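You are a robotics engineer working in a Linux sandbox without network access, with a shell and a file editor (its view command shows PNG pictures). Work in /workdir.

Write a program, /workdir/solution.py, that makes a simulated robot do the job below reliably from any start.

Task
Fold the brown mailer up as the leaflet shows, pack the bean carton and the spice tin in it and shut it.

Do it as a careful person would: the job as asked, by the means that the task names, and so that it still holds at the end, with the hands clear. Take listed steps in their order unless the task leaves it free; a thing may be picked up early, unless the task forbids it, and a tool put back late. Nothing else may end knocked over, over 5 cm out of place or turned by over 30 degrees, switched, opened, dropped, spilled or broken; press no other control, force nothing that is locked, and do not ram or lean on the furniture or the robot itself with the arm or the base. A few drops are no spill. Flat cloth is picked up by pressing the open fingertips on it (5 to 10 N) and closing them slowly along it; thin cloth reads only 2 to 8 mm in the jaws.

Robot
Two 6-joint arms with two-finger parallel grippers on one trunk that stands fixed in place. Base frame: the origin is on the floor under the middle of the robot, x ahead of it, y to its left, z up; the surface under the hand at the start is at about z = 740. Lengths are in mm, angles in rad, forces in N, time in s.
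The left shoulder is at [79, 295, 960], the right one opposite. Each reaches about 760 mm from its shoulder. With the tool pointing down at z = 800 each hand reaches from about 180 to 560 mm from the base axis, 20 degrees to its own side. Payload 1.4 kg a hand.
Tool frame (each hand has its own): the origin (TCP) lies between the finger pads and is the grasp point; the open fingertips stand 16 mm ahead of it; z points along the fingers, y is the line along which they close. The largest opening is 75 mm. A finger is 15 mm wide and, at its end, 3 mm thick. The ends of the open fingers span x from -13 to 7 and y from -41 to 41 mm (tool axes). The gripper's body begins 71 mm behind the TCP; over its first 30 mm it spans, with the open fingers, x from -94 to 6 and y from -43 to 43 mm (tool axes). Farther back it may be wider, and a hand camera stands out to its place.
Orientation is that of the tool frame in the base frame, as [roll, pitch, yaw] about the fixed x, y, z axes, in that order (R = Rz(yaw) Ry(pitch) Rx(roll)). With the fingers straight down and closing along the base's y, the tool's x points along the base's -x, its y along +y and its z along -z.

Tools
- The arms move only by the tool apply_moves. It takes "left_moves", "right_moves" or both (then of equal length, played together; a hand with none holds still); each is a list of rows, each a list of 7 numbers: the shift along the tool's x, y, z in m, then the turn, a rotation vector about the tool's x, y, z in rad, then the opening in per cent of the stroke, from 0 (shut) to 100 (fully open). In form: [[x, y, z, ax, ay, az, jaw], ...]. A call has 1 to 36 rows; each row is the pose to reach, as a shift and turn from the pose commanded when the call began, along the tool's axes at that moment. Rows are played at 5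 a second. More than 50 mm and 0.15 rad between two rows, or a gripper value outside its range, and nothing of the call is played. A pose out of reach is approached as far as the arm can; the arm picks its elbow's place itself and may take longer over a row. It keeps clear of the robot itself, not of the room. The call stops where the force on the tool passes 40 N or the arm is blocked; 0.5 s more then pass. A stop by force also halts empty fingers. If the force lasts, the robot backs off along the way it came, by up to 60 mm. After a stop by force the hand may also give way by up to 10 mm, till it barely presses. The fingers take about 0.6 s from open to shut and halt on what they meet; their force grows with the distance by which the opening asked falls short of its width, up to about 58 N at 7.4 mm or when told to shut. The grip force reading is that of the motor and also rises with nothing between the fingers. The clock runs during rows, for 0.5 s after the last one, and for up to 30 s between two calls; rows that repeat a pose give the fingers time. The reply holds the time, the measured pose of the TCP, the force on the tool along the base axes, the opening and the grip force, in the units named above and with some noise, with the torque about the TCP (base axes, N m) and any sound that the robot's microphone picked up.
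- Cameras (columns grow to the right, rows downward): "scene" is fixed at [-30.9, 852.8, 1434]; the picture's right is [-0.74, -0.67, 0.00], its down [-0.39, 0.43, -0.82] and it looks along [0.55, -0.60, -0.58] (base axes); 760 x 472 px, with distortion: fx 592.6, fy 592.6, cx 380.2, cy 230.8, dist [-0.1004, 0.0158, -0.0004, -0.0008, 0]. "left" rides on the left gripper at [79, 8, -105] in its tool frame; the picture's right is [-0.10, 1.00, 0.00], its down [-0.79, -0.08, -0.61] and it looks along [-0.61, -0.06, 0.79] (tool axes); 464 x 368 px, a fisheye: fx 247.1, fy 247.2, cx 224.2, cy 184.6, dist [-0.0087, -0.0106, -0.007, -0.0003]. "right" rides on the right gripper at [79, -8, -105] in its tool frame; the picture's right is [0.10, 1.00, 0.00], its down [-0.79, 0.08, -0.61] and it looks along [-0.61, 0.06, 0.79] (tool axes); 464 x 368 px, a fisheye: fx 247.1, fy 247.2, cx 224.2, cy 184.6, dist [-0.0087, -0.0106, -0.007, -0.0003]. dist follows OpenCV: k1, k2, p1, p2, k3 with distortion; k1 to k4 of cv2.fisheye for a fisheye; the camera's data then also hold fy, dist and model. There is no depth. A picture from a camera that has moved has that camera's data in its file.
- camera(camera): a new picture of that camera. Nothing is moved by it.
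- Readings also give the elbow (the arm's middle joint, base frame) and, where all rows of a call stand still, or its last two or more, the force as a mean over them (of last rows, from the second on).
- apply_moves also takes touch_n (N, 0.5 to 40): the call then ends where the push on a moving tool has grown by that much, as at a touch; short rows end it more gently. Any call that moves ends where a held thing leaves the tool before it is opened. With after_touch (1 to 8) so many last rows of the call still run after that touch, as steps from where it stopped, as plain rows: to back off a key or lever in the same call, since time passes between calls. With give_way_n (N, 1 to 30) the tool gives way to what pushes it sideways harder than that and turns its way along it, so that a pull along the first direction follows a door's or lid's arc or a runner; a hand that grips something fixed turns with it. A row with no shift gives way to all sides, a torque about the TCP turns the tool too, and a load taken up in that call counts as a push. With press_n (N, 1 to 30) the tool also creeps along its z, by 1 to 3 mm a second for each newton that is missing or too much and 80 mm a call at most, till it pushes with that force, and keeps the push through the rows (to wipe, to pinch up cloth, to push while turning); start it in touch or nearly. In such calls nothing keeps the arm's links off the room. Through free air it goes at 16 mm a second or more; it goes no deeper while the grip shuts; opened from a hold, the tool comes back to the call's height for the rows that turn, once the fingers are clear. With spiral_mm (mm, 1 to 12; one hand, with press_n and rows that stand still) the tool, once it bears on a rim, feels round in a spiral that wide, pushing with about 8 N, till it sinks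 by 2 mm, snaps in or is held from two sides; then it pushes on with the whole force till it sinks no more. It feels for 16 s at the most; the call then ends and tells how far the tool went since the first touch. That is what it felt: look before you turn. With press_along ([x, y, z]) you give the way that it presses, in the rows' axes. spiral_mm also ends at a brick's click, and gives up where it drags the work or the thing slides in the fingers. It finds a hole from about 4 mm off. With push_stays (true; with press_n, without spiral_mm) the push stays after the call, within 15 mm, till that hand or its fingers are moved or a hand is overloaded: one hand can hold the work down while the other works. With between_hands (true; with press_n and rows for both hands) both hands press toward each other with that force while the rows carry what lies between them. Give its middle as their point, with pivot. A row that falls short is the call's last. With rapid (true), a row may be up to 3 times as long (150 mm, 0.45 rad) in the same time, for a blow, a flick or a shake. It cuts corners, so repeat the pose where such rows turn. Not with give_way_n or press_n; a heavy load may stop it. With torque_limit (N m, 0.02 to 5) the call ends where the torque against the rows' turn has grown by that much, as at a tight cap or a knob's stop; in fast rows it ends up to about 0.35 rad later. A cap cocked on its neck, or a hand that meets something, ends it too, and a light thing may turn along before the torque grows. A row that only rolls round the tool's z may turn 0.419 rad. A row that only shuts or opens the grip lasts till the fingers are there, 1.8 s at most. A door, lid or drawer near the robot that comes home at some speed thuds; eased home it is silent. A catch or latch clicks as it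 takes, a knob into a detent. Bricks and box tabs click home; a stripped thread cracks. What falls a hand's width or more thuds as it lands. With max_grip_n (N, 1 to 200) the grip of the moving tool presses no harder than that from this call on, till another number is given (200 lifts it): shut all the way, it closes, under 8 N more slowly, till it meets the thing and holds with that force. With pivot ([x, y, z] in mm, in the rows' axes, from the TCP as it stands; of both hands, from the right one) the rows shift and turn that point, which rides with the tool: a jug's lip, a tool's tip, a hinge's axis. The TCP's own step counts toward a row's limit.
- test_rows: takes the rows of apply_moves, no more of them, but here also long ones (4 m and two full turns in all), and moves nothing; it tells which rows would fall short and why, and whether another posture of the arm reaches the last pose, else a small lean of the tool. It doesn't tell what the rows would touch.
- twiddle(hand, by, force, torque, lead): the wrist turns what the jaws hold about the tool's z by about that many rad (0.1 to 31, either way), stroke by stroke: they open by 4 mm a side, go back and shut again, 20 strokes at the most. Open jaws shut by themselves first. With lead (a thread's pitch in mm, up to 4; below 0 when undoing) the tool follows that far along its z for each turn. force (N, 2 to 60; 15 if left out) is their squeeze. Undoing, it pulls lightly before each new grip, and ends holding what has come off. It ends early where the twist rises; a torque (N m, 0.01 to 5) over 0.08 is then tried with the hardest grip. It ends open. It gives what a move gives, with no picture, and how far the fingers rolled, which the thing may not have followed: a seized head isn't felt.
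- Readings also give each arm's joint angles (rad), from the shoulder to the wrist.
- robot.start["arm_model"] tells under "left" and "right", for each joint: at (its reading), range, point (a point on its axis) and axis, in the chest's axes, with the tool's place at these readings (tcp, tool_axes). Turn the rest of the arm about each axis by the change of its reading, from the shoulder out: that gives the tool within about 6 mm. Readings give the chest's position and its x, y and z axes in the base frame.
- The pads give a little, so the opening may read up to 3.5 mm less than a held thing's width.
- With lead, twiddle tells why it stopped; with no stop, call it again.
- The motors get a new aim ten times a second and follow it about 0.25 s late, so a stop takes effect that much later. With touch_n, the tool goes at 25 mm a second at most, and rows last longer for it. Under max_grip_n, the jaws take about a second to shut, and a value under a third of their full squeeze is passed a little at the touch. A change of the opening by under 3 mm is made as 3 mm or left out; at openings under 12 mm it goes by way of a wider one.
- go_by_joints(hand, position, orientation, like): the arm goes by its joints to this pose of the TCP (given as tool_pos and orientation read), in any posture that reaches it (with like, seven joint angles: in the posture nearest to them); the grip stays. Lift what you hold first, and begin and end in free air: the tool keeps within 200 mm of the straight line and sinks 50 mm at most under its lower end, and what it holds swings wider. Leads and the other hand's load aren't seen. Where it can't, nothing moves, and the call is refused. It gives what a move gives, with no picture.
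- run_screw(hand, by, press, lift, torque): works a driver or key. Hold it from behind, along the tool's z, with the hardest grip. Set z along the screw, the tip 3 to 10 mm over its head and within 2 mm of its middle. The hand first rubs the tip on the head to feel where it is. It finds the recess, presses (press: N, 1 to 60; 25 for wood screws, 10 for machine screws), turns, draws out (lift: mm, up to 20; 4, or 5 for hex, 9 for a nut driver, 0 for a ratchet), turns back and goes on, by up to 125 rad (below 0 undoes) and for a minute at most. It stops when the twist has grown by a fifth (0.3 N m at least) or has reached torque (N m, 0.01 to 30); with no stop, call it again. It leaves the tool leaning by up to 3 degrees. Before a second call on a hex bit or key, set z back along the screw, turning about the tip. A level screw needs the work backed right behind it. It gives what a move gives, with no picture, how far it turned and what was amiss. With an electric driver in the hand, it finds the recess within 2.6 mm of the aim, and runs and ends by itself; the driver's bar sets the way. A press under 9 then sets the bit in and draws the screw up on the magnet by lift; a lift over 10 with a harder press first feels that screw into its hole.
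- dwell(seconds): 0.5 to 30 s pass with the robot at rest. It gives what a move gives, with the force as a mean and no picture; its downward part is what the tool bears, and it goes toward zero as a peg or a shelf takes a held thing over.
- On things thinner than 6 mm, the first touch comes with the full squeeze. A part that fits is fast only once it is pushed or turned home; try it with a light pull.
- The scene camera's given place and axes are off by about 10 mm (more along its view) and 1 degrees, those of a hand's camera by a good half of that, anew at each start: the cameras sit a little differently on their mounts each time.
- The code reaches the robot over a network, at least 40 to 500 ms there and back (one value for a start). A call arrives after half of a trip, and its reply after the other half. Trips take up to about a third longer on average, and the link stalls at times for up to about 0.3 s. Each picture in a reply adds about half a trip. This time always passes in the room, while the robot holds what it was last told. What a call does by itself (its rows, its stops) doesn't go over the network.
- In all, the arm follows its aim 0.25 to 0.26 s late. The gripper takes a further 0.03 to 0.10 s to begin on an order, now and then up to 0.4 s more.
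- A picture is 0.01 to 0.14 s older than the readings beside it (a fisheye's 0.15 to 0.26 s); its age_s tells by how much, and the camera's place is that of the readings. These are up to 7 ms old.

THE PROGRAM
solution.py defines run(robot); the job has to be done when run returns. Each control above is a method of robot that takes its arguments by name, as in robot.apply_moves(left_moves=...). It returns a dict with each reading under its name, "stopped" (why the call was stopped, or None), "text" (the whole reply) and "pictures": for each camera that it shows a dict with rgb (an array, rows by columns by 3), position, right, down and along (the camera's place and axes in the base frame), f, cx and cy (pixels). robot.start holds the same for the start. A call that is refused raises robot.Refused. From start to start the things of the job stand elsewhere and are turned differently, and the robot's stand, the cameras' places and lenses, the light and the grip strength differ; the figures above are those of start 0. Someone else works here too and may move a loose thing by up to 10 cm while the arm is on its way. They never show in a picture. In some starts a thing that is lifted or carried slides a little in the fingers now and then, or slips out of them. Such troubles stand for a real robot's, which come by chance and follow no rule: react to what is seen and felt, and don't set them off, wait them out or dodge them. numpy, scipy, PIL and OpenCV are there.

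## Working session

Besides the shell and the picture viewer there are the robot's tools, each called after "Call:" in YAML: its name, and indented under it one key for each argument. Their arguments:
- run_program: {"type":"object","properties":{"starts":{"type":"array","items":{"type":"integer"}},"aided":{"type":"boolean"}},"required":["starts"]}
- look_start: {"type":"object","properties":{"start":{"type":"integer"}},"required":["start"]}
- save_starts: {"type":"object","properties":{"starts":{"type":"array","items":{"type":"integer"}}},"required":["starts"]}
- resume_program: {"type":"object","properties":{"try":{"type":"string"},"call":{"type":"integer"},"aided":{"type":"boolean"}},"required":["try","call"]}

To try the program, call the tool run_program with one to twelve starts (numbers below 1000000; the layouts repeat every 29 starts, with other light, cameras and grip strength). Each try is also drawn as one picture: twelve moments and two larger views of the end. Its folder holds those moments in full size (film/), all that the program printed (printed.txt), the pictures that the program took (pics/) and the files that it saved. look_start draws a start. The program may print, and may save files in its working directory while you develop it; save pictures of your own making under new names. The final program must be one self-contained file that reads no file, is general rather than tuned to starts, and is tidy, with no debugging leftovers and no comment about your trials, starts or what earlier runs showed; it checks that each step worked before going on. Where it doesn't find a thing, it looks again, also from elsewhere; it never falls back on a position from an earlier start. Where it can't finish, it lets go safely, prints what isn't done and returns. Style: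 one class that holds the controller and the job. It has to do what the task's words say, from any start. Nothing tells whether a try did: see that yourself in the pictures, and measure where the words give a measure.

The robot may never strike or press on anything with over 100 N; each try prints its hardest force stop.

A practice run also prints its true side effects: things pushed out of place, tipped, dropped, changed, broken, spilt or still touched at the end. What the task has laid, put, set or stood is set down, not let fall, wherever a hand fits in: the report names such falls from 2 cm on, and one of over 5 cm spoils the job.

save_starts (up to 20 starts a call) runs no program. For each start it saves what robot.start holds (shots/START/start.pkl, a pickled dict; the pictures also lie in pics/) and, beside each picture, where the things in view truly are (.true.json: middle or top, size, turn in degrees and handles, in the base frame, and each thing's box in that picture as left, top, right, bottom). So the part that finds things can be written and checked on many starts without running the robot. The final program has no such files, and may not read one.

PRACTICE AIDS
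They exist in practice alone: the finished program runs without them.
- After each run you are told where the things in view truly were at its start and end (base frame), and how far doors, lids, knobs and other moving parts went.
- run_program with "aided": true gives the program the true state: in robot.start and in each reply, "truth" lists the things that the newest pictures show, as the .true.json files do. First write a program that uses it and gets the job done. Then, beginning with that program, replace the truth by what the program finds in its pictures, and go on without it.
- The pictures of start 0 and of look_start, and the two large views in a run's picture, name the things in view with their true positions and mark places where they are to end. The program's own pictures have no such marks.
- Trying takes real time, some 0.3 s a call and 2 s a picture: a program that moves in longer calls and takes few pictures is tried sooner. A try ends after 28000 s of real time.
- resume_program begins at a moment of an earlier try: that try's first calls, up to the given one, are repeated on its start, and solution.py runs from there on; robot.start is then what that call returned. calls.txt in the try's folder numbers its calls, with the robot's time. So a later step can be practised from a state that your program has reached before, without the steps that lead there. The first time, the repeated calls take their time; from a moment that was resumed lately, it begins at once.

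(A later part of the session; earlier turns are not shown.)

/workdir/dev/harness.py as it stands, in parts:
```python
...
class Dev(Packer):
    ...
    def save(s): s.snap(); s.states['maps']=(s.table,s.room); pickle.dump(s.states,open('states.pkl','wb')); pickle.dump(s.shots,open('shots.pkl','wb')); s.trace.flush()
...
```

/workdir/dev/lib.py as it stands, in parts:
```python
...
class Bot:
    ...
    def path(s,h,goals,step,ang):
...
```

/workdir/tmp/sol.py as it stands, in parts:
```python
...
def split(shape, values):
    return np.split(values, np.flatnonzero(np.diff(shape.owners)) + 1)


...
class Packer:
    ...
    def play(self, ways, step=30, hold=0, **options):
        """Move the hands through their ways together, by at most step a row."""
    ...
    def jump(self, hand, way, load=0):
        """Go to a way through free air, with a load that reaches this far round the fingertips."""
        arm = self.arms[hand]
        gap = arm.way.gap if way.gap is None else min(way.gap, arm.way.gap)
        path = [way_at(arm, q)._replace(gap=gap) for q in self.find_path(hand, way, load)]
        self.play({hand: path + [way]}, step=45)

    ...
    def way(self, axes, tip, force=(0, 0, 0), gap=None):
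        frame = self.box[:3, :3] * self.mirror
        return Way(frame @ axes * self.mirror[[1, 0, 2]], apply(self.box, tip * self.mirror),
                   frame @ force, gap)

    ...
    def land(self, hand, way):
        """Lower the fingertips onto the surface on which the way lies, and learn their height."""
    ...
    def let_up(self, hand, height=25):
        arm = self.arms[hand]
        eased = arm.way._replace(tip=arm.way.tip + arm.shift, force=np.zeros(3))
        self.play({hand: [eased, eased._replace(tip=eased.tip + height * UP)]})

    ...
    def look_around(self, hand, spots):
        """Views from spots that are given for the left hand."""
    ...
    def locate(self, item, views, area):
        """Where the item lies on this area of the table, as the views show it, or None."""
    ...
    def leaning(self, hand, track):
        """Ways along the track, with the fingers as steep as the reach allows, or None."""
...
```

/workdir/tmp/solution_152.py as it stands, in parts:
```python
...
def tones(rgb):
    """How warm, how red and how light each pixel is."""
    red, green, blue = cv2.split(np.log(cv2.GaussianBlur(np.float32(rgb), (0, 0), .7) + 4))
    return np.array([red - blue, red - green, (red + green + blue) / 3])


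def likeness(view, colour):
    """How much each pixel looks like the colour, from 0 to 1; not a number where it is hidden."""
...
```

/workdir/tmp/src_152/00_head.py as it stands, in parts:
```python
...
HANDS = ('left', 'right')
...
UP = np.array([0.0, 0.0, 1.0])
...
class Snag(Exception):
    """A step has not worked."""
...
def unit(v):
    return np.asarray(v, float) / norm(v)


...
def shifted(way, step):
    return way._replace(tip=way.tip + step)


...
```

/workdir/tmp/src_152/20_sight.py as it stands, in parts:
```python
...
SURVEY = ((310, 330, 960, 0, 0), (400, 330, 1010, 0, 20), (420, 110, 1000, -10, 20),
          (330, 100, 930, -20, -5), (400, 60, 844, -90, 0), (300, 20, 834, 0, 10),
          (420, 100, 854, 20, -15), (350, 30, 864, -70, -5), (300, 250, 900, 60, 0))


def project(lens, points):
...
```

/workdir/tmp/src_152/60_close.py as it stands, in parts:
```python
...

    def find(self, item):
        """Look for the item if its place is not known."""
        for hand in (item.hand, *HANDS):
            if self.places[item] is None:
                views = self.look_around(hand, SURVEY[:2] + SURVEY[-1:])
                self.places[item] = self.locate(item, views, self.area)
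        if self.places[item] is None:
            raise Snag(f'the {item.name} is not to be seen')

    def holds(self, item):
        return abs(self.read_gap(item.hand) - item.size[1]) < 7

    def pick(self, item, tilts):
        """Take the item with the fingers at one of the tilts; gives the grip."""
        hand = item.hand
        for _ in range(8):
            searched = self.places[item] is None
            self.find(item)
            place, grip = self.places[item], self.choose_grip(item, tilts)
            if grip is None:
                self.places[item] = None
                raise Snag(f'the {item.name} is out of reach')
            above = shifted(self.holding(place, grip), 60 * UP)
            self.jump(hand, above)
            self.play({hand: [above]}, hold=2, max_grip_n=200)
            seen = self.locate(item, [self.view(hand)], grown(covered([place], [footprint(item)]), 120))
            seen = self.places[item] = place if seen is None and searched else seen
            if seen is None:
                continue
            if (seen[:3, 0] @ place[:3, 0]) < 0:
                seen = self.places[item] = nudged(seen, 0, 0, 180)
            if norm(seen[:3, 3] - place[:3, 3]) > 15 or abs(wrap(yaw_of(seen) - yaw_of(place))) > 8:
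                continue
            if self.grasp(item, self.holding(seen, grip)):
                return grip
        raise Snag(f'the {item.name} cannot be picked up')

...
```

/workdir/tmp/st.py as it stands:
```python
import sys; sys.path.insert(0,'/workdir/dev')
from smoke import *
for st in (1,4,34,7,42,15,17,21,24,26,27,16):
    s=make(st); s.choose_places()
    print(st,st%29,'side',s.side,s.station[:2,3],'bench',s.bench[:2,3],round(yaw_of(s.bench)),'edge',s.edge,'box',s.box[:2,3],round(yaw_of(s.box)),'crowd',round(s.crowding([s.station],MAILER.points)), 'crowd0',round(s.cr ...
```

```bash
cd /workdir && cat src/30_motion.py
```

```text
class Packer:
    """The controller and the job."""

    def __init__(self, robot):
        self.robot = robot
        self.reply = robot.start
        self.arms = {hand: self.new_arm(hand) for hand in HANDS}
        self.box = BENCH
        self.folds = dict.fromkeys(HINGES, 0.0)
        self.places = {}
        self.table = self.area = self.edge = None
        self.room = np.full(PLAN.shape[:2], 99.0)
        self.tabs, self.packed = Counter(), set()
        self.pinned, self.tries = None, Counter()
        self.assign('right')

    # ---- Arms

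    def new_arm(self, hand):
        model, chest = self.reply['arm_model'][hand], vec(*self.reply['chest position'])
        read, picture = self.read_pose(hand), self.reply['pictures'][hand]
        arm = SimpleNamespace(
            zero=np.array(model['at'])[JOINTS], limits=np.array(model['range'])[JOINTS],
            points=np.array(model['point'])[JOINTS] + chest,
            axes=np.array([unit(model['axis'][joint]) for joint in JOINTS]),
            tool=pose(orthonormal(np.transpose(model['tool_axes'])), model['tcp'] + chest),
            mount=inv(read) @ camera_pose(picture), grey=np.zeros(3),
            lens=vec(picture['f'], picture['cx'], picture['cy'], *picture['dist']),
            bias=np.zeros(6), offset=np.zeros(3), shift=np.zeros(3), drift=np.zeros(6), told=read)
        arm.q = arm.pull = self.read_joints(hand)
        arm.way = Way(read[:3, :3], apply(read, TIP), np.zeros(3), STROKE)
        return arm

    def read_pose(self, hand):
        axes = Rotation.from_euler('xyz', self.reply[hand + '_orientation']).as_matrix()
        return pose(axes, self.reply[hand + '_tool_pos'])

    def read_joints(self, hand):
        return np.array(self.reply[hand + '_joint angles'])[JOINTS]

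    def read_force(self, hand):
        return np.array(self.reply.get(hand + '_mean force', self.reply[hand + '_wrist_force']))

    def read_gap(self, hand):
        return self.reply[hand + '_finger_gap']

    def tool_pose(self, hand):
        """Where the tool truly is, as far as is known."""
        arm = self.arms[hand]
        return pose(origin=arm.shift) @ forward(arm, self.read_joints(hand) + arm.bias)

    def call(self, control, **arguments):
        self.reply = getattr(self.robot, control)(**arguments)
        self.tabs[self.mirror[0]] += self.reply['text'].count('click')
        return self.reply

    def picture(self, camera):
        return self.robot.camera(camera=camera)['pictures'][camera]

    def reaches(self, hand, way, margin=.2):
        """Whether the hand gets to the way well within its joints' ranges and off the trunk."""
        arm = self.arms[hand]
        if ((WRIST[:, :3] - TIP) @ way.axes[0] + way.tip[0] - WRIST[:, 3]).min() < TRUNK:
            return False
        way = shifted(way, 12 * unit(way.tip - arm.points[1]))
        q = inverse(arm, way)
        return (q is not None and np.abs(arm.limits.T - q).min() > margin
                and norm(way_at(arm, q).axes - way.axes) < .01)

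    def command(self, arm, way):
        """The pose to ask of the soft joints so that the tips get to the way with its force."""
        q = inverse(arm, way, arm.q)
        if q is None:
            raise Snag('a pose is out of reach')
        wrench = np.r_[way.force, np.cross(way.axes @ TIP, way.force)]
        pull = q + jacobian(*chain(arm, q)).T @ wrench / 1000 / STIFFNESS
        arm.drift = np.clip(arm.drift + (pull - arm.pull) / (.4 * FRICTION), -1, 1)
        arm.q, arm.pull, arm.way = q, pull, way
        return forward(arm, pull - arm.bias + SAG + FRICTION * arm.drift)

    def settle(self, hand):
        """Take the place where the hand has got to as its aim."""
        arm = self.arms[hand]
        arm.q = arm.pull = self.read_joints(hand) + arm.bias
        arm.way = shifted(way_at(arm, arm.q), -arm.shift)._replace(gap=arm.way.gap)

    def legs(self, ways):
        """Per leg of the ways, each moving hand's aim; a pin answers the working hand's push."""
        last = {hand: self.arms[hand].way for hand in HANDS}
        for index in range(max(map(len, ways.values()))):
            leg = {}
            for hand, path in ways.items():
                way = path[min(index, len(path) - 1)]
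                leg[hand] = way._replace(tip=way.tip - self.arms[hand].shift,
                                         gap=last[hand].gap if way.gap is None else way.gap)
            if self.pinned and self.helper not in ways:
                answer = leg[self.worker].force * [-.6, -.6, 0] - self.pinned * UP
                leg[self.helper] = last[self.helper]._replace(force=answer)
            last.update(leg)
            yield leg

    def play(self, ways, step=30, hold=0, **options):
        """Move the hands through their ways together, by at most step a row."""
        rows = []
        for leg in self.legs(ways):
            starts = {hand: self.arms[hand].way for hand in leg}
            count = max(max(norm(b.tip - a.tip) / step, norm(unspin(a.axes.T @ b.axes)) / .13,
                            norm(b.force - a.force) / 5, .5)
                        for a, b in zip(starts.values(), leg.values()))
            for share in np.linspace(0, 1, int(np.ceil(count - .01)) + 1)[1:]:
                row = {}
                for hand in leg:
                    way = blend(starts[hand], leg[hand], share)
                    row[hand] = self.command(self.arms[hand], way), way.gap
                rows += self.bridge(rows[-1] if rows else None, row)
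        rows += rows[-1:] * hold
        for _ in range(12):
            rows = self.bridge(None, rows[0]) + rows[1:]
            rows = rows[self.send(rows[:36], options):]
            if not rows:
                return
        raise Snag('a pose is out of reach')

    def bridge(self, before, row):
        """The row, after as many rows as the controller needs between it and the one before."""
        starts = {hand: before[hand][0] if before else self.arms[hand].told for hand in row}
        steps = {hand: untwist(inv(starts[hand]) @ row[hand][0]) for hand in row}
        count = 1 + int(max(max(norm(s[:3]) / 48, norm(s[3:]) / .145) for s in steps.values()))
        return [{hand: (starts[hand] @ twist(steps[hand] * index / count), row[hand][1])
                 for hand in row} for index in range(1, count + 1)]

    def send(self, rows, options):
        """Play rows of poses and gaps; gives how many were played."""
        poses = {hand: [self.arms[hand].told] + [row[hand][0] for row in rows] for hand in rows[0]}
        reply = self.call('apply_moves', **options, **{
            hand + '_moves': [[*untwist(inv(poses[hand][0]) @ row[hand][0]) / np.repeat([1000, 1], 3),
                               np.clip(100 * row[hand][1] / STROKE, 0, 100)] for row in rows]
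            for hand in poses})
        if reply['stopped']:
            for hand in HANDS:
                self.arms[hand].told = self.read_pose(hand)
            slipped = re.search(r'row (\d+).*held thing left', reply['text'])
            if not slipped:
                raise Snag(reply['stopped'])
            return max(1, int(slipped[1]))
        count, lacks = len(rows), dict.fromkeys(poses, 0)
        for hand, row, mm, rad in re.findall(SHORTFALL, reply['text']):
            count, lacks[hand] = int(row), float(mm) + 200 * float(rad)
        for hand in poses:
            before, step = poses[hand][count - 1], untwist(inv(poses[hand][count - 1]) @ poses[hand][count])
            share = 1 - lacks[hand] / (norm(step[:3]) + 200 * norm(step[3:]) + 1e-6)
            self.arms[hand].told = before @ twist(max(0, share) * step)
        if count == len(rows) and max(lacks.values()) > 20:
            raise Snag('a pose is out of reach')
        return count

    def surfaces(self):
        """Points all over the mailer and the items, as they are known to stand."""
        points = [apply(self.box, placed(FACES, list(panel_frames(self.folds).values())))]
        return np.concatenate(points + [apply(place, block(item).points)
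                                        for item, place in self.places.items() if place is not None])

    def clearance(self, hand, load):
        """A function that tells how near the arm comes to anything at given joint angles."""
        arm, other = self.arms[hand], self.arms[HANDS[hand == 'left']]
        others, sizes = balls(other, other.q, other.way.gap)
        things = KDTree(self.surfaces())

        def at(q):
            middles, radii = balls(arm, q, arm.way.gap)
            radii[-1] += load
            gaps = np.minimum(things.query(middles)[0], (cdist(middles, others) - sizes).min(1))
            x, _, z = middles[6:].T
            near = [z - TABLE, np.hypot(np.maximum(x - 157, 0), np.maximum(z - 1000, 0)),
                    lookup(self.room, cells(middles[6:]), 99) + np.maximum(z - TABLE - 300, 30)]
            gaps[6:] = np.min([gaps[6:], *near], 0)
            return (gaps - radii).min()

        return at

    def find_path(self, hand, way, load):
        """Joint angles that lead to the way, the shortest of the paths that keep best clear."""
        arm, clearance = self.arms[hand], self.clearance(hand, load)
        nodes = [arm.q, inverse(arm, shifted(way, -arm.shift))]
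        if nodes[1] is None:
            raise Snag('a pose is out of reach')
        tried = {}
        while True:
            lengths = cdist(nodes * LEVERS, nodes * LEVERS) + 1
            for edge, cost in tried.items():
                lengths[edge] = lengths[edge[::-1]] = lengths[edge] + cost
            before = shortest_path(lengths, indices=1, return_predecessors=True)[1]
            edges = [(0, before[0])]
            while edges[-1][1] != 1:
                edges.append((edges[-1][1], before[edges[-1][1]]))
            fresh = [edge for edge in edges if edge not in tried]
            for a, b in fresh:
                steps = np.linspace(nodes[a], nodes[b], 2 + int(lengths[a, b] / 20))
                cramps = [max(0, 22 - clearance(q)) ** 2 for q in steps]
                tried[a, b] = tried[b, a] = np.mean(cramps) * lengths[a, b] / 8
            if len(nodes) == 2 and tried[0, 1] > 30:
                nodes += self.detours(arm, nodes)
            elif not fresh:
                return np.concatenate([
                    np.linspace(nodes[a], nodes[b], 2 + int(norm((nodes[a] - nodes[b]) * LEVERS) / 32))[1:]
                    for a, b in edges])

    def detours(self, arm, ends):
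        """Joint angles with the hand drawn back, up or to its own side from both ends of a move."""
        nodes, side = [], vec(0, np.sign(arm.points[0, 1]), 0)
        for q in (*ends, np.mean(ends, 0)):
            way = way_at(arm, q)
            nodes += [inverse(arm, shifted(way, up * UP - back * way.axes[:, 2] + out * side), q)
                      for back, up, out in DETOURS]
            nodes += [np.clip(q - rise * vec(0, .3, .3, -.3, 0, 0), *(arm.limits + (.15, -.15)).T)
                      for rise in (1, 2)]
        return [q for q in nodes if q is not None]

    def jump(self, hand, way, load=0):
        """Go to a way through free air, with a load that reaches this far round the fingertips."""
        arm = self.arms[hand]
        gap = arm.way.gap if way.gap is None else min(way.gap, arm.way.gap)
        path = [way_at(arm, q)._replace(gap=gap) for q in self.find_path(hand, way, load)]
        self.play({hand: path + [way]}, step=45)

    def withdraw(self):
        """Ease off, let go and draw the hands back along their fingers, the working one first."""
        for hand in (self.worker, self.helper):
            self.settle(hand)
            arm, gap = self.arms[hand], self.read_gap(hand)
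            way = shifted(arm.way, arm.shift)._replace(gap=min(STROKE, gap + 26) if gap > 1.5 else 0)
            with suppress(Snag):
                self.play({hand: [way]}, hold=2, max_grip_n=200)
                for distance in (50, 80, 110)[:1 if way.tip[2] > TABLE + 90 else 3]:
                    self.play({hand: [shifted(way, distance * (.3 * UP - way.axes[:, 2]))]}, step=20)
            self.pinned = None
        for hand in HANDS:
            self.settle(hand)

    # ---- Moves in the mailer's frame

    def assign(self, worker, side=1):
        """Name the working hand; with side -1 all ways are mirrored to the mailer's left."""
        self.worker, self.helper = worker, HANDS[worker == 'left']
        self.mirror = vec(side, 1, 1)

    def way(self, axes, tip, force=(0, 0, 0), gap=None):
        frame = self.box[:3, :3] * self.mirror
        return Way(frame @ axes * self.mirror[[1, 0, 2]], apply(self.box, tip * self.mirror),
                   frame @ force, gap)

    def work(self, *ways, **options):
        self.play({self.worker: ways}, **options)

    def help(self, *ways, **options):
        self.play({self.helper: ways}, **options)

    def let_go(self, gap):
        """Open the working hand where it is."""
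        arm = self.arms[self.worker]
        self.work(shifted(arm.way, arm.shift)._replace(gap=gap), hold=2, max_grip_n=200)

    def tip(self, hand):
        return apply(inv(self.box) @ self.tool_pose(hand), TIP) * self.mirror

    def land(self, hand, way):
        """Lower the fingertips onto the surface on which the way lies, and learn their height."""
        self.play({hand: [way._replace(tip=way.tip + 7 * UP)]})
        for depth in range(-3, 16, 2):
            self.play({hand: [way._replace(tip=way.tip - depth * UP)]}, step=3, hold=1)
            height = apply(self.tool_pose(hand), TIP)[2] - way.tip[2]
            push = self.read_force(hand)[2]
            if push > 9 or (push > 4.5 and height + depth > 2.5):
                self.arms[hand].shift = self.arms[hand].shift - (height + .07 * push) * UP
                return
        raise Snag('the fingers have met no surface')

    def bear_down(self, hand, way, push):
        """Press the fingertips on a surface; gives the force to ask for that push."""
        arm = self.arms[hand]
        self.land(hand, way)
        self.settle(hand)
        anchor = arm.way._replace(tip=arm.way.tip + arm.shift)
        self.play({hand: [anchor._replace(force=-.6 * push * UP)]}, hold=1)
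        asked = push * np.clip(.6 * push / max(self.read_force(hand)[2], 1), .5, 1.5)
        self.play({hand: [anchor._replace(force=-asked * UP)]}, hold=1)
        return asked

    def pin(self, axes, x, y, push=20):
        """Hold the mailer's floor down with the helping hand while the other one works."""
        self.jump(self.helper, self.way(axes, (x, y, 50), gap=0))
        self.pinned = self.bear_down(self.helper, self.way(axes, (x, y, 3)), push)

    def let_up(self, hand, height=25):
        arm = self.arms[hand]
        eased = arm.way._replace(tip=arm.way.tip + arm.shift, force=np.zeros(3))
        self.play({hand: [eased, eased._replace(tip=eased.tip + height * UP)]})

    def unpin(self, height=25):
        self.pinned = None
        self.let_up(self.helper, height)
```

```bash
cd /workdir && cat > tmp/lk.py <<'E'
import sys,json,cv2,numpy as np
sys.path.insert(0,'/workdir/tmp')
from solution_152 import *
from PIL import Image
rows=[]
for n in ('859','862','865','817'):
    rgb=np.array(Image.open(f'runs/152_start134/pics/{n}_left.png').convert('RGB'))
    t=tones(rgb)
    # grey from table middle
    g=np.array([np.median(t[0][100:140,180:260]),np.median(t[1][100:140,180:260]),0]) if n!='817' else g
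    v=SimpleNamespace(rgb=rgb,tones=t-g[:,None,None],hidden=np.zeros(rgb.shape[:2],bool))
    box={'859':(290,150,400,240),'862':(280,40,390,130),'865':(160,220,270,310),'817':(100,10,320,190)}[n]
    x0,y0,x1,y1=box
    ims=[rgb]+[np.dstack([np.nan_to_num(likeness(v,c),nan=.5)*255]*3).astype(np.uint8) for c in ('black','blue','cream')]
    rows.append(np.hstack([cv2.resize(i[y0:y1,x0:x1],(330,270),interpolation=cv2.INTER_NEAREST) for i in ims]))
    print(n,g)
Image.fromarray(np.vstack(rows)).save('tmp/m.png')
E
python3 tmp/lk.py
```

```text
859 [ 0.02526355 -0.00849462  0.        ]
862 [0.11989236 0.03186584 0.        ]
865 [ 0.0297966  -0.00463057  0.        ]
817 [ 0.0297966  -0.00463057  0.        ]
```

View /workdir/tmp/m.png

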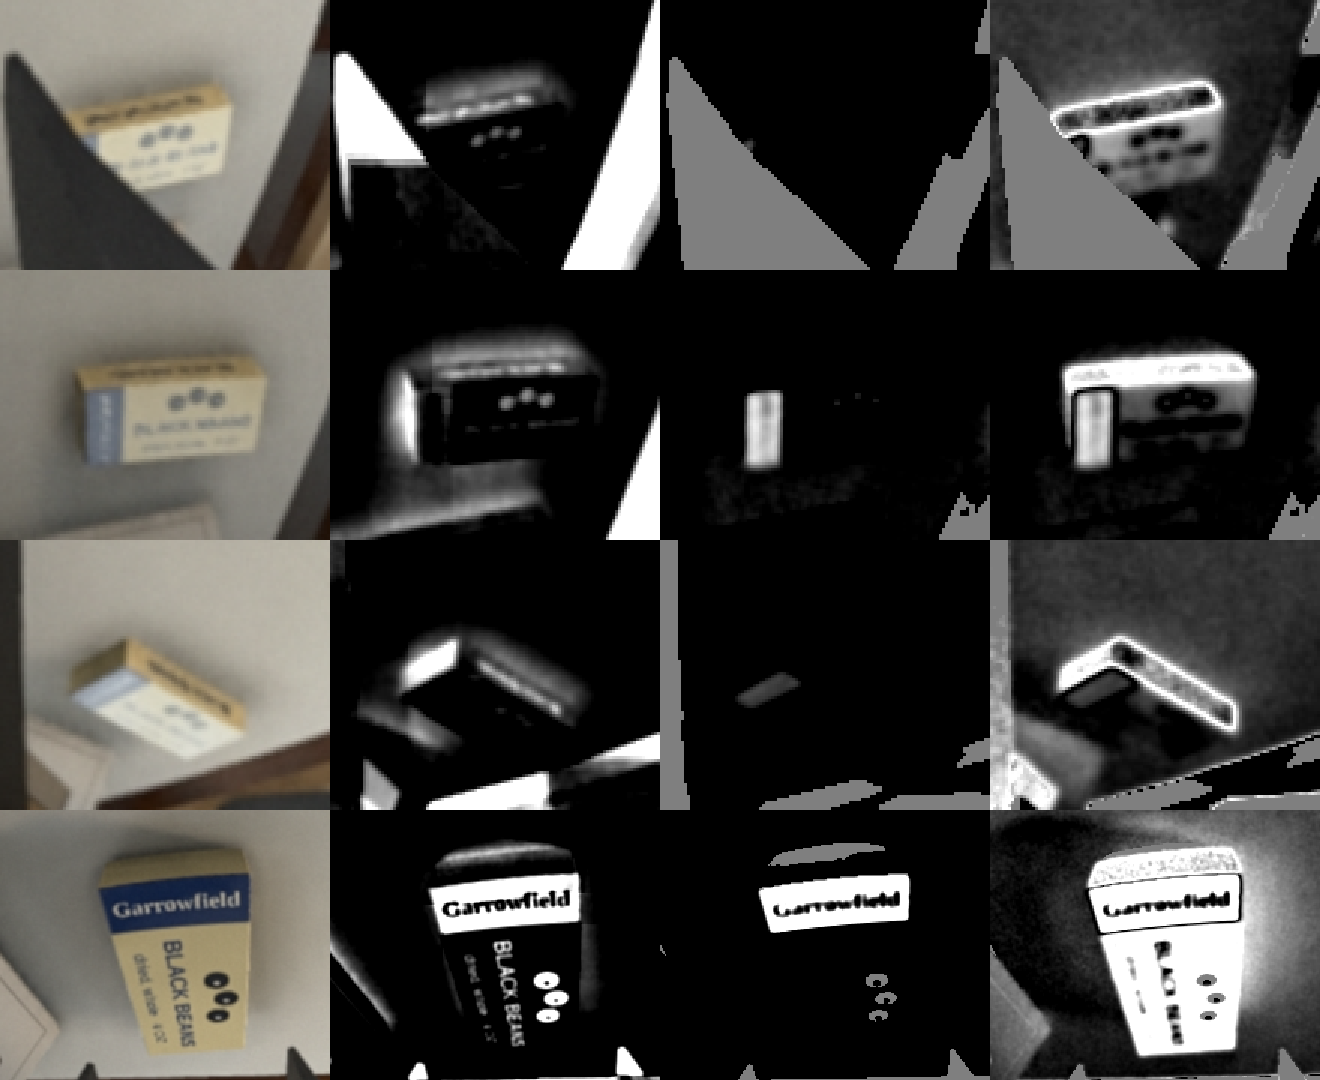

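```bash
cd /workdir && cat > dev/last.py <<'E'
import sys,glob,os
from PIL import Image, ImageDraw
d,a,b,W,sc=sys.argv[1],int(sys.argv[2]),int(sys.argv[3]),int(sys.argv[4]),float(sys.argv[5])
fs=sorted(glob.glob(d+'/pics/*.png'),key=lambda f:int(os.path.basename(f).split('_')[0]))
fs=fs[a:b or None]
w,h=int(464*sc),int(250*sc)
im=Image.new('RGB',(W*w,((len(fs)+W-1)//W)*h))
for i,f in enumerate(fs):
    p=Image.open(f).convert('RGB').crop((0,0,464,250)).rotate(180).resize((w,h),Image.LANCZOS); ImageDraw.Draw(p).text((3,3),os.path.basename(f),fill='yellow'); im.paste(p,((i%W)*w,(i//W)*h))
im.save('/workdir/tmp/m.png')
E
python3 dev/last.py runs/152_start133 -28 0 4 0.95; cat dev/harness.py; cat tl.sh; cat /tmp/st.py
```

```text
import sys,os,glob,pickle,inspect,copy
sys.path.insert(0,'/workdir/dev')
SRC=''.join(open(f).read()+('' if f.endswith(('30_motion.py',)) or int(os.path.basename(f)[:2])>=30 else '\n\n') for f in sorted(glob.glob('/workdir/src/[0-9]*.py')))
open('sol.py','w').write(SRC)
exec(compile(SRC,'sol.py','exec')); del run
np.set_printoptions(precision=1,suppress=True,linewidth=160)
import lib,cal,box as BX
np.set_printoptions(precision=0,suppress=True,linewidth=160)
NAMES={'front wall':'front','back wall':'back','lid':'lid','tuck flap':'tuck'}
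for s_,S_ in (('right',1),('left',-1)):
    for a_,c_ in (('front ear',)*2,('back ear',)*2,('lid wing','wing'),('outer wall','outer'),('wall top','ridge'),('inner wall','inner')): NAMES[s_+' '+a_]=(c_,S_)
SHORT={k:(k if isinstance(k,str) else {'front ear':'fear','back ear':'bear','ridge':'top'}.get(k[0],k[0])+'RL'[k[1]<0]) for k in HINGES}
def tfolds(truth): return {NAMES[n]:t['now'] for n,t in truth.items() if n in NAMES}
def tbox(truth): t=truth['brown mailer']; return flat_pose(*t['centre'][:2],t['yaw'])
class Dev(Packer):
    aided=True; verbose=False; clear=True
    def __init__(s,robot):
        Packer.__init__(s,robot); s.n=0; s.truth={}; s.boot(); s.note(robot.start)
    def boot(s): s.states={}; s.shots=[]; s.trace=open('trace.txt','w'); s.warned=set()
    def note(s,r):
        for t in r.get('truth',[]) or []: s.truth[t['name'].replace('brown mailer ','')]=t
    def snap(s):
        d={k:v for k,v in s.__dict__.items() if k not in('robot','states','shots','trace','warned','table','room','area','rec')}; d['reply']={k:v for k,v in s.reply.items() if k!='pictures'}
        s.states[s.n]=pickle.dumps(d)
    def save(s): s.snap(); s.states['maps']=(s.table,s.room); pickle.dump(s.states,open('states.pkl','wb')); pickle.dump(s.shots,open('shots.pkl','wb')); s.trace.flush()
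    def out(s,*a,show=False):
        print(*a,file=s.trace)
        if show or s.verbose: print(*a)
    def call(s,control,**kw):
        s.n+=1; r=Packer.call(s,control,**kw); s.note(r)
        extra=[l[:130] for l in r['text'].split('\n') if l and not l.startswith(('t:','left_','right_','chest','left joints','right joints','stops so far','hardest press','left picture','right picture','picture'))]
        if extra and control!='camera': s.out('  [%d]'%s.n,extra)
        return r
    def where(s):
        for f in inspect.stack(0)[2:]:
            if f.function not in('play','work','help','jump','land','bear_down','let_up'): return '%s:%d'%(f.function,f.lineno)
    def status(s,tag='',hands=None,show=False):
        o='[%d] %s'%(s.n,tag)
        for h in ([s.worker] if hands is None else hands): o+=' %s(%.0f %.0f %.1f) F(%.0f %.0f %.0f)'%(h[0],*s.tip(h),*(s.box[:3,:3].T@s.read_force(h)*s.mirror))+(' g%.1f/%.0f'%(s.read_gap(h),s.reply[h+'_grip_force']) if s.read_gap(h)>1 else '')
        if 'brown mailer' in s.truth:
            m=s.truth['brown mailer']; b=' | %d %d %d %d%s '%(*m['centre'],m['yaw'],' tilt %s'%m['tilt'] if m['tilt'] else ''); o+=b if show or b!=getattr(s,'lastb',0) else ' | '; s.lastb=b
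            f=tfolds(s.truth); old=getattr(s,'shown',{}); o+=' '.join('%s=%.0f'%(SHORT[k],a) for k,a in f.items() if abs(a-old.get(k,0))>(1.5 if not show else -1) and (not show or abs(a)>1))
            s.shown={k:a if abs(a-old.get(k,0))>1.5 else old.get(k,0) for k,a in f.items()}
        s.out(o,show=show)
    def check(s):
        if not(s.clear and 'brown mailer' in s.truth): return
        ang={SHORT[k]:a for k,a in tfolds(s.truth).items()}; M=tbox(s.truth)
        for h in HANDS:
            for m in BX.check(h,inv(M)@s.tool_pose(h),s.read_gap(h)/.75,ang,M,lim=5,q0=s.read_joints(h)).split(' | '):
                if m and not m.startswith(('tip','fing')) and (h,m) not in s.warned: s.warned.add((h,m)); s.out('     !',h,m)
        g=BX.gap(s.tool_pose('left'),s.tool_pose('right'))
        if -500<g<8: s.out('     ! GAP',g)
    def command(s,arm,way):
        r=Packer.command(s,arm,way); s.rec.append((HANDS[arm is s.arms['right']],arm.q.copy(),way.gap,arm.shift)); return r
    def pathcheck(s,f0,qs,M):
        import coll
        f1=tfolds(s.truth) if s.aided else s.folds; worst={}
        ang={SHORT[k]:a for k,a in f0.items()}; moving={SHORT[k] for k in f0 if abs(f0[k]-f1.get(k,0))>6}
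        for n,(p,*_) in BX.PAN.items():
            if p in moving: moving.add(n)
        for i,(h,q,gap,sh) in enumerate(s.rec):
            qs[h]=q; G=inv(M)@pose(origin=sh)@forward(s.arms[h],q)
            g=coll.gapq(qs['left'],qs['right'])
            if g<12 and g<worst.get('GAP',(99,))[0]: worst['GAP']=(g,apply(G,TIP))
            for m in BX.check(h,G,gap/.75,ang,M,lim=4,q0=q).split(' | '):
                if not m or m.startswith(('tip','fing','UNR')) or m.split()[0].split('-')[-1] in moving: continue
                k,v=m.rsplit(' ',1); k=h[0]+' '+k
                if float(v)<worst.get(k,(999,))[0]: worst[k]=(float(v),apply(G,TIP))
        worst={k:v for k,v in worst.items() if (k,round(v[0])) not in getattr(s,'said',())}; s.said=getattr(s,'said',set())|{(k,round(v[0])) for k,v in worst.items()}
        if worst: s.out('     !',' '.join('%s %.0f@%s'%(k,v,str(p.round()).replace('. ',' ').replace('  ',' ')) for k,(v,p) in worst.items()))
    def play(s,ways,**kw):
        s.snap(); s.rec=[]; f0=dict(tfolds(s.truth) if s.aided else s.folds); qs={h:s.arms[h].q for h in HANDS}
        M=tbox(s.truth) if s.aided else s.box
        try: Packer.play(s,ways,**kw)
        finally:
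            if inspect.stack(0)[1].function!='land':
                s.status(s.where(),list(ways))
                if s.clear: s.pathcheck(f0,qs,M)
            s.rec=[]
    def jump(s,*a): s.snap(); s.rec=[]; Packer.jump(s,*a)
    def land(s,h,w): Packer.land(s,h,w); s.out('   land',h,'%.1f'%s.arms[h].shift[2],s.read_force(h))
    def picture(s,c):
        s.snap(); s.n+=1; r=s.robot.camera(camera=c); s.note(r); p=r['pictures'][c]
        s.shots.append(dict(n=s.n,cam=c,pic=p,truth=copy.deepcopy(s.truth),state=s.states[s.n-1])); return p
    pic=picture
    def tpark(s,name,h,to):
        t=s.truth[name]; c=vec(*t['centre'][:2],743); rad=np.degrees(np.arctan2(c[1]-(300 if h=='left' else -300),c[0]-60))
        R=aim((t['yaw']-rad+90)%180-90+rad,15); W=lambda p,z,g=None: Way(R,vec(p[0],p[1],z),np.zeros(3),g)
        s.jump(h,W(c,800)); s.play({h:[W(c,790,75),W(c,745)]},hold=2); s.play({h:[W(c,745,0)]},hold=3,max_grip_n=12)
        s.play({h:[W(c,790),W(to,790),W(to,750)]},hold=1); s.play({h:[W(to,744)]},step=4,hold=1); s.play({h:[W(to,744,75)]},hold=2,max_grip_n=200); s.play({h:[W(to,830)]})
    def away(s,h): s.jump(h,Way(aim(20 if h=='right' else -20,0),vec(320,300 if h=='left' else -300,880),np.zeros(3),None))
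    def peek(s):
        s.box=s.toff@tbox(s.truth); s.folds.update(tfolds(s.truth))
    def calibrate(s,views):
        r=Packer.calibrate(s,views)
        if s.aided: s.toff=s.box@inv(tbox(s.truth))
        return r
    chop=()
    def view_mailer(s):
        V=Packer.view_mailer(s); s.shots[-1]['track']=(len(V),s.hinges); return V
    def inspect(s,hinges):
        s.hinges=hinges; Packer.inspect(s,hinges)
        if 'brown mailer' in s.truth:
            b=s.toff@tbox(s.truth); t=tfolds(s.truth)
            s.status('track',[]); s.out('   seen off (%.0f %.0f %.1f)'%(*(s.box-b)[:2,3],wrap(yaw_of(s.box)-yaw_of(b))),*['%s %.0f/%.0f'%(SHORT[k],s.folds[k],t[k]) for k in t if k in hinges or abs(s.folds[k]-t[k])>6],*[i.name[-3:] for i in s.packed])
    def work(s,*ways,**kw):
        if sys._getframe(1).f_code.co_name in s.chop and len(ways)>3:
            for i in range(0,len(ways),2): Packer.work(s,*ways[i:i+2],**kw); s.pic('scene')
        else: Packer.work(s,*ways,**kw)
    def attempt(s,act,*a):
        def wrapped(*a):
            try: act(*a)
            except Snag as e:
                import traceback; s.out('SNAG',str(e)[:90],*['%s:%d'%(x.name,x.lineno) for x in traceback.extract_tb(e.__traceback__)[1:] if x.name not in('play','work','help','send','jump')]); raise
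        return Packer.attempt(s,wrapped,*a)
    def do(s,until=99,most=99,tries=3):
        """run steps till the first one not done has this index"""
        s.marks=[]
        for _ in range(most):
            todo=[(i,x) for i,x in enumerate(s.steps()) if not x.done]
            if not todo or todo[0][0]>=until: break
            i,st=todo[0]
            if s.tries[st.name]>=TRIES: raise Snag('again and again: '+st.name)
            s.snap(); s.out('== %d %s [%d]'%(i,st.name,s.n)); s.stage=i; s.marks.append('%d:%d'%(i,s.n))
            if not s.advance(st): raise Snag('no inspection')
def resume(robot,run,n):
    st=pickle.load(open(glob.glob('/workdir/runs/%s*/states.pkl'%run)[0],'rb')); s=Dev.__new__(Dev); s.__dict__.update(__import__('compat').loads(st[n],sys.modules[__name__])); s.robot=robot; s.boot(); s.table,s.room=st['maps']; s.area=s.room>-130; s.rec=[]; s.tabs=Counter(s.__dict__.get('tabs',{})); s.__dict__.setdefault('packed',set()); s.__dict__.setdefault('tries',Counter()); return s
def guard(s,f):
    try: f(s)
    except Snag as e: s.out('SNAG',e,show=True); import traceback; print([(x.name,x.lineno) for x in traceback.extract_tb(e.__traceback__)][3:])
    except Exception as e:
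        import traceback; print('CRASH',repr(e)[:200],[(x.name,x.lineno) for x in traceback.extract_tb(e.__traceback__)][2:])
    finally: s.status('end',[],show=True); print(*getattr(s,'marks',[])); s.save()

class Dry(Dev):
    """No robot: moves are only checked."""
    aided=False; robot=SimpleNamespace(Refused=KeyboardInterrupt)
    def attempt(s,act,*a): act(*a); return True
    def call(s,c,**k): s.n+=1; return dict(stopped=None,text='')
    def snap(s): pass
    def status(s,tag='',*a,**k): s.tag=tag
    def out(s,*a,**k): print(s.tag,*a)
    def tool_pose(s,h): a=s.arms[h]; return pose(origin=a.shift)@forward(a,a.q)
    def read_force(s,h): return np.zeros(3)
    def settle(s,h): pass
    def land(s,h,w): s.play({h:[w]})
    def bear_down(s,h,w,p): s.play({h:[w]}); return p
def dry(run,n,box=None,**folds):
    st=pickle.load(open(glob.glob('/workdir/runs/%s*/states.pkl'%run)[0],'rb')); s=Dry.__new__(Dry); s.__dict__.update(__import__('compat').loads(st[n],sys.modules[__name__])); s.tag=''
    s.folds.update(tfolds(s.truth)); s.box=tbox(s.truth) if box is None else flat_pose(*box)
    for k in HINGES:
        if SHORT[k] in folds: s.folds[k]=folds[SHORT[k]]
    return s
def clearance(s,h,way,skip=('base',),parts_skip=('tip',),**ang):
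    """min distance hand-panels, (value,what); None if out of reach"""
    import coll
    q=inverse(s.arms[h],way)
    if q is None: return (-99,'unreach'),None
    a={SHORT[k]:v for k,v in s.folds.items()}; a.update(ang); G=inv(s.box)@forward(s.arms[h],q); C=coll.centres(h,q)
    parts={k:(apply(G,P),r) for k,(P,r) in BX.handpts((way.gap or 0)/.75).items() if k not in parts_skip}; parts['wrist']=(apply(inv(s.box),C[6:13]),coll.SP[6:13,4]-3)
    o=[((BX.pdist(apply(inv(F),P),BX.PAN[n][3])-r).min(),k+'-'+n) for n,F in BX.panels(a).items() if n not in skip for k,(P,r) in parts.items()]
    o+=[((C[7:,0]-coll.SP[7:,4]).min()-165,'trunk'),(np.degrees(np.abs(s.arms[h].limits.T-q).min())-5,'limit')]
    o+=[((parts[k][0][:,2]-parts[k][1]).min(),k+'-table') for k in ('body','cam','wrist')]
    v=min(o); return (round(v[0]),v[1]),q
def resync(s):
    """take over a try whose commanded poses are not known"""
    s.reply=s.robot.start; s.note(s.robot.start); s.call('dwell',seconds=.5)
    for h in HANDS:
        p=s.read_pose(h); p[2,3]+=15
        s.call('go_by_joints',hand=h,position=list(p[:3,3]),orientation=list(Rotation.from_matrix(p[:3,:3]).as_euler('xyz')),like=list(s.reply[h+'_joint angles']))
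        s.arms[h].told=p
    for h in HANDS: s.settle(h)
#!/bin/bash
# tl.sh DIR : closing trace
awk '/== 17|== 18/{p=1} p' $1/trace.txt | grep -e lead_tuck -e press_lid -e 'seen off' -e '== ' -e SNAG | cut -c1-110 | sed -E 's/lead_tuck:[0-9]+/T/; s/press_lid:[0-9]+/P/; s/^\[[0-9]+\] //'
import glob,re,os
for d in sorted(glob.glob('runs/1[2-5]*_start*')):
    f=d+'/trace.txt'
    if not os.path.exists(f): continue
    L=open(f).read().split('\n')
    idx=[i for i,l in enumerate(L) if l.startswith('== 18')]
    if not idx or not any(l.startswith('== 3') for l in L): continue
    st={}; out=[]; mx=0
    for i,l in enumerate(L):
        if l.startswith('[') and '|' in l:
            for k,v in re.findall(r'(\w+)=(-?\d+)',l.split('|',1)[1]): st[k]=int(v)
            mx=max(mx,st.get('tuck',0))
        if l.startswith('== 5'): back=st.get('back'); front=st.get('front')
        if i in idx: out.append('[t%d mx%d w%d/%d l%d'%(st['tuck'],mx,st['wingL'],st['wingR'],st['lid']))
        if 'seen off' in l and out and not out[-1].endswith(']'):
            m=re.search(r'lid \d+/(\d+)',l)
            if m: out[-1]+=' mx%d -> %s]'%(mx,m[1])
    print(d[5:],'b',back,'f',front,*out)
```

View /workdir/tmp/m.png

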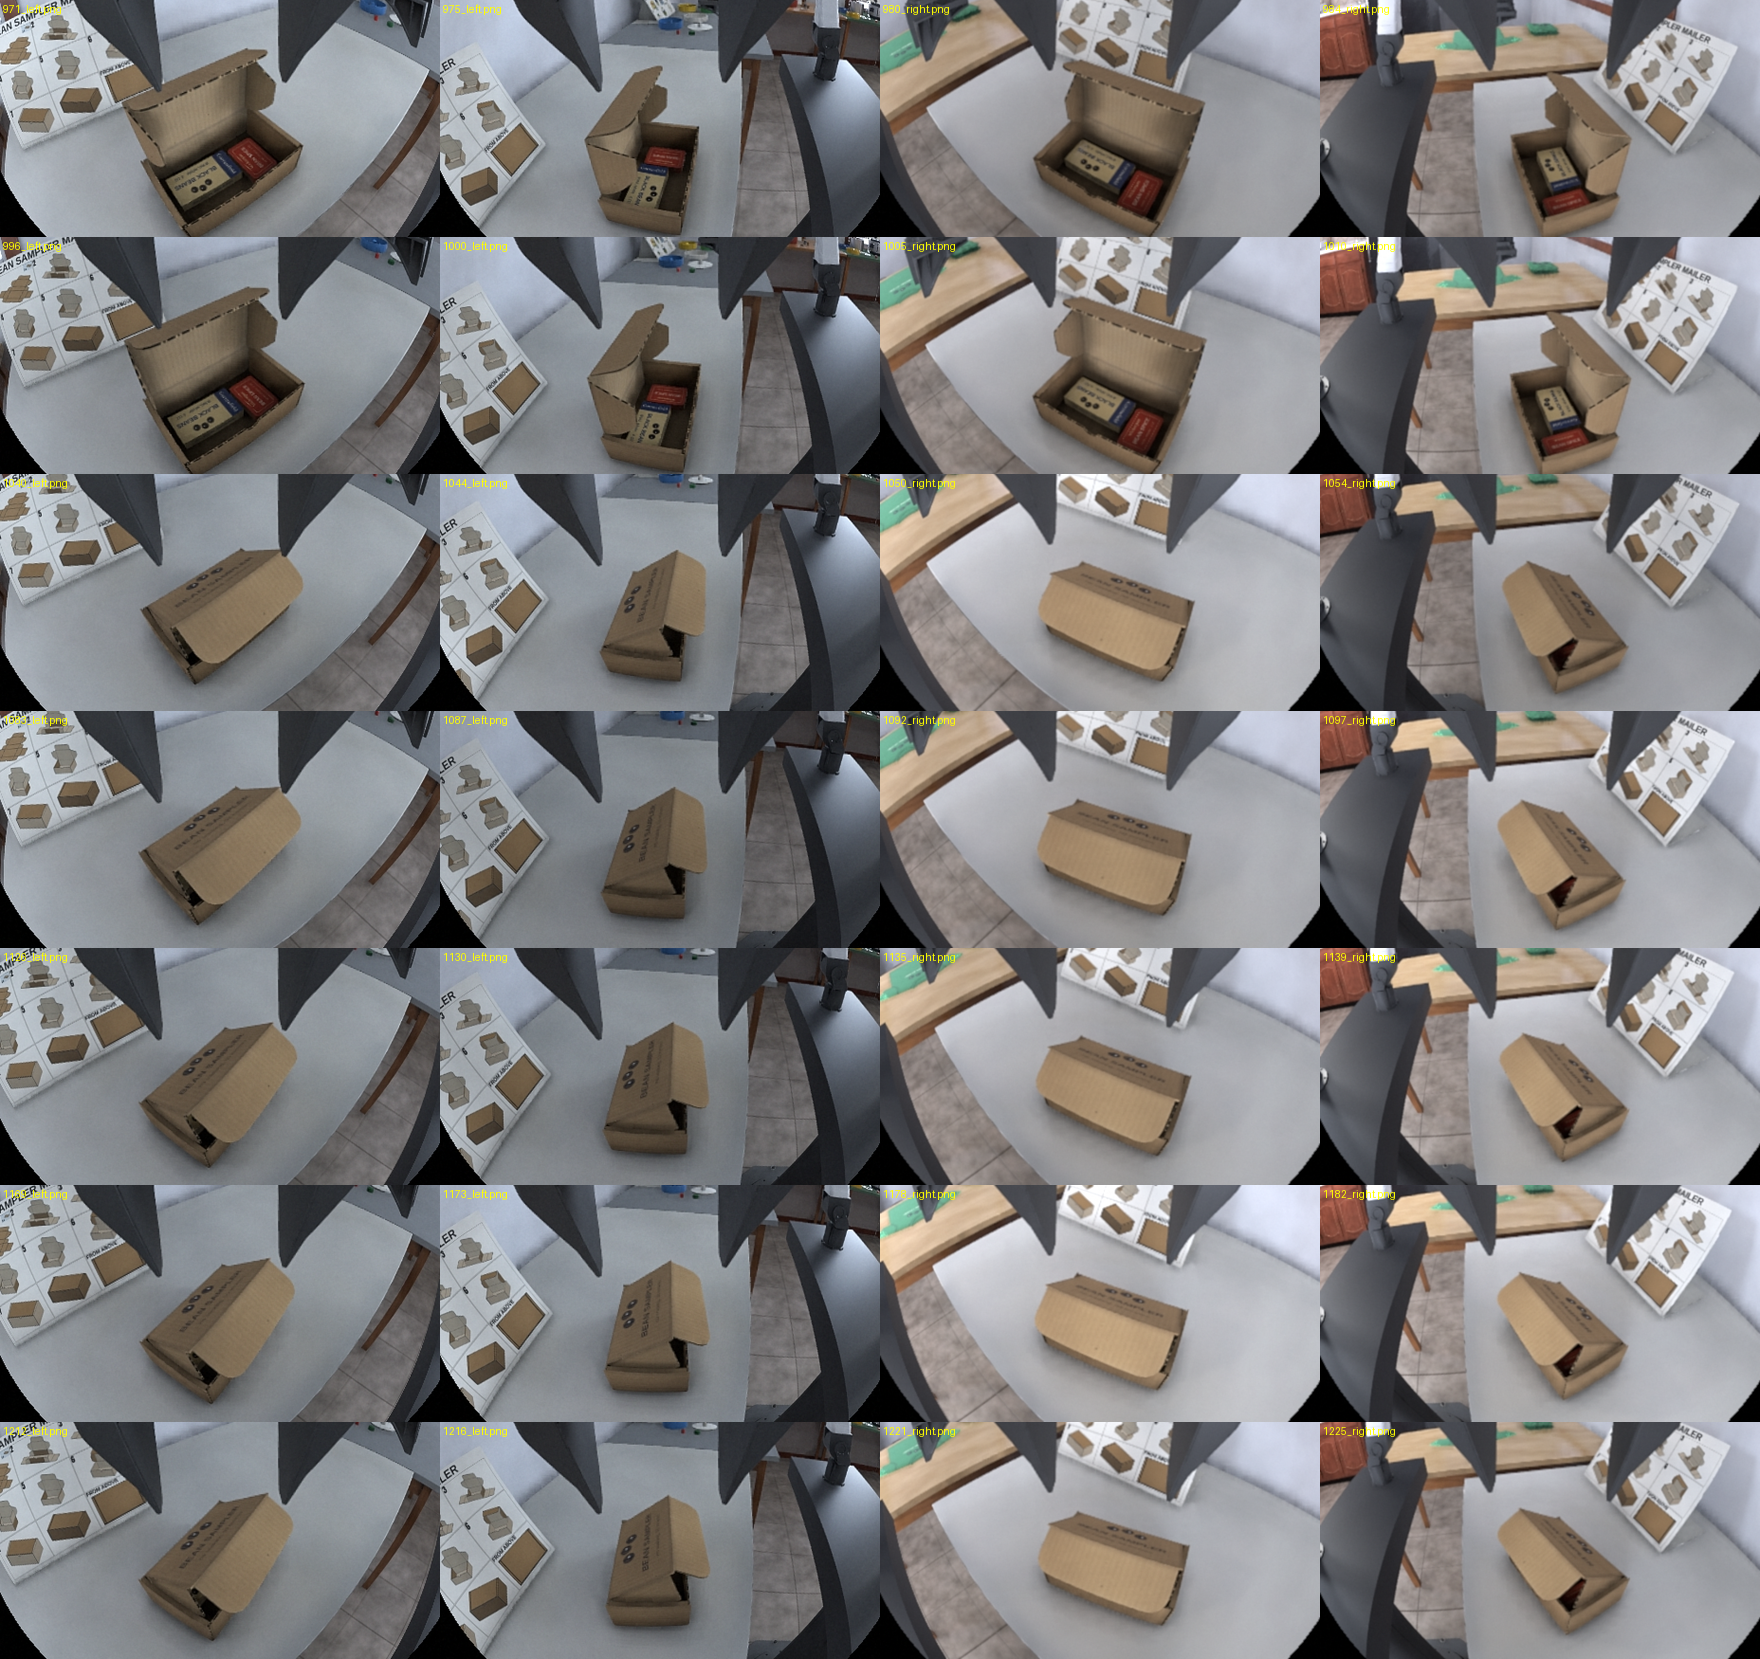

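```bash
cd /workdir && python3 - <<'E'
import re
p='src/60_close.py'; s=open(p).read()
old=s[s.index('    def find(self, item):'):s.index('    def holds(self, item):')]
new='''    def find(self, item):
        """Look for the item if its place is not known; as glare may hide it, each view also counts alone."""
        for spots, hand in product(SEARCH, (item.hand, HANDS[item.hand == 'left'])):
            if self.places[item] is None:
                views = self.look_around(hand, spots)
                places = (self.locate(item, some, self.area) for some in (views, *zip(views)))
                self.places[item] = next((place for place in places if place is not None), None)
        if self.places[item] is None:
            raise Snag(f'the {item.name} is not to be seen')

    def draw_near(self, item):
        """Drag an item that lies too far off for a grip nearer, with the fingertips on its top."""
        hand, top = item.hand, self.places[item][:3, 3] + item.size[2] * UP
        nearer = unit((self.arms[hand].points[0] - top) * (1, 1, 0))
        ways = self.leaning(hand, np.linspace(top, top + 70 * nearer, 3))
        if ways:
            self.jump(hand, shifted(ways[0], 50 * UP))
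        self.places[item] = None
        if not ways:
            raise Snag(f'the {item.name} is out of reach')
        self.land(hand, ways[0])
        self.play({hand: [way._replace(force=-5 * UP) for way in ways]}, step=10)
        self.let_up(hand, 70)

'''
s=s.replace(old,new)
s=s.replace('''            if grip is None:
                self.places[item] = None
                raise Snag(f'the {item.name} is out of reach')
''','''            if grip is None:
                self.draw_near(item)
                continue
''')
open(p,'w').write(s)
p='src/20_sight.py'; s=open(p).read()
s=s.replace('''(300, 250, 900, 60, 0))
''','''(300, 250, 900, 60, 0))
SEARCH = (SURVEY[:2] + SURVEY[-1:], ((390, 470, 900, 20, 0), (280, 490, 900, 50, -5), (440, 300, 900, 0, 0)))
''')
open(p,'w').write(s)
E
sed -n 1,60p src/00_head.py | head -80; grep -n "def " src/00_head.py src/10_model.py | cut -c1-110
```

```text
"""Folds a roll-end mailer up from its flat blank, packs a carton and a tin in it and shuts it.

Lengths are in mm, forces in N, angles in degrees (joint angles in rad). The mailer's own frame
lies on the table under the middle of its floor, y toward the lid and x toward its right side.
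"""
import re
from collections import Counter, namedtuple
from contextlib import suppress
from copy import deepcopy
from functools import partial
from itertools import permutations, product
from types import SimpleNamespace

import cv2
import numpy as np
from numpy.lib.stride_tricks import sliding_window_view
from numpy.linalg import inv, norm
from scipy.linalg import block_diag
from scipy.ndimage import map_coordinates
from scipy.sparse.csgraph import shortest_path
from scipy.spatial import KDTree
from scipy.spatial.distance import cdist
from scipy.spatial.transform import Rotation

HANDS = ('left', 'right')
SIDES = (1, -1)
TABLE = 740.0
UP = np.array([0.0, 0.0, 1.0])
TIP = np.array([5.0, 0.0, 16.0])                    # the fingertips' middle in the tool frame
STROKE = 75.0
JOINTS = [0, 1, 3, 4, 5, 6]                         # the readings that belong to real joints
STIFFNESS = np.array([300, 330, 330, 16, 16, 9.0])  # N m per rad
FRICTION = np.radians([.07, .3, .17, .8, .8, .7])   # how far a joint trails its command
SAG = np.radians([0, 0, 0, .45, 0, -.15])
WRIST = np.array([[88, 0, -122, 18], [-45, 0, -235, 48], [-112, 0, -175, 33], [-44, 0, -80, 50]])
TRUNK = 178                                         # the balls of WRIST stay ahead of this x
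LEVERS = np.array([400, 350, 300, 200, 170, 110.0])  # how far a rad of each joint moves the hand
LINK_BALLS = np.array([(1.5, 50), (1.75, 53), (2, 66), (2.25, 58), (2.5, 50), (2.75, 52), (3, 47),
                       (4, 52), (5, 35)])           # place along the chain of joints, radius
HAND_BALLS = np.array([(-44, 0, -130, 32), (-68, 18, -86, 33), (-20, 18, -86, 33), (45, 0, -120, 16),
                       (84, 0, -120, 20), (-24, 10, -42, 28), (-6, 4, -10, 15), (3, 1, 10, 6.0)])
DETOURS = ((0, 40, 0), (0, 110, 0), (0, 200, 0), (50, 0, 0), (120, 0, 0), (120, 80, 0), (0, 0, 70),
           (0, 60, 150), (0, 160, 150))             # back along the fingers, up, outward
SHORTFALL = r'(left|right) hand out of reach.*?row (\d+).*?short by ([\d.]+) mm and ([\d.]+) rad'

Way = namedtuple('Way', 'axes tip force gap')


class Snag(Exception):
    """A step has not worked."""


def vec(*values):
    return np.array(values, float)


def unit(v):
    return np.asarray(v, float) / norm(v)


src/00_head.py:53:def vec(*values):
src/00_head.py:57:def unit(v):
src/00_head.py:61:def cos_sin(degrees):
src/00_head.py:65:def wrap(degrees):
src/00_head.py:69:def spin(vector):
src/00_head.py:73:def unspin(axes):
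src/00_head.py:77:def rx(degrees):
src/00_head.py:81:def ry(degrees):
src/00_head.py:85:def rz(degrees):
src/00_head.py:89:def pose(axes=np.eye(3), origin=(0, 0, 0)):
src/00_head.py:95:def flat_pose(x, y, yaw):
src/00_head.py:99:def yaw_of(frame):
src/00_head.py:103:def twist(six):
src/00_head.py:107:def untwist(frame):
src/00_head.py:111:def hinged(point, axis, degrees):
src/00_head.py:116:def apply(frame, points):
src/00_head.py:120:def aim(azimuth, tilt):
src/00_head.py:125:def shifted(way, step):
src/00_head.py:129:def blend(a, b, share):
src/00_head.py:135:def chain(arm, q):
src/00_head.py:145:def forward(arm, q):
src/00_head.py:149:def jacobian(frame, axes, points):
src/00_head.py:153:def way_at(arm, q):
src/00_head.py:158:def balls(arm, q, gap):
src/00_head.py:167:def inverse(arm, way, q=None):
src/10_model.py:1:def orthonormal(matrix):
src/10_model.py:6:def camera_pose(picture):
src/10_model.py:11:def mirrored(outline):
src/10_model.py:15:def make_panels():
src/10_model.py:59:def panel_frames(folds):
src/10_model.py:68:def side_wall(side):
src/10_model.py:72:def ears(side):
src/10_model.py:76:def between(start, goal):
src/10_model.py:84:def across(lean, tilt=10):
src/10_model.py:89:def along(lean, tilt):
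src/10_model.py:94:def in_plane(slant):
```

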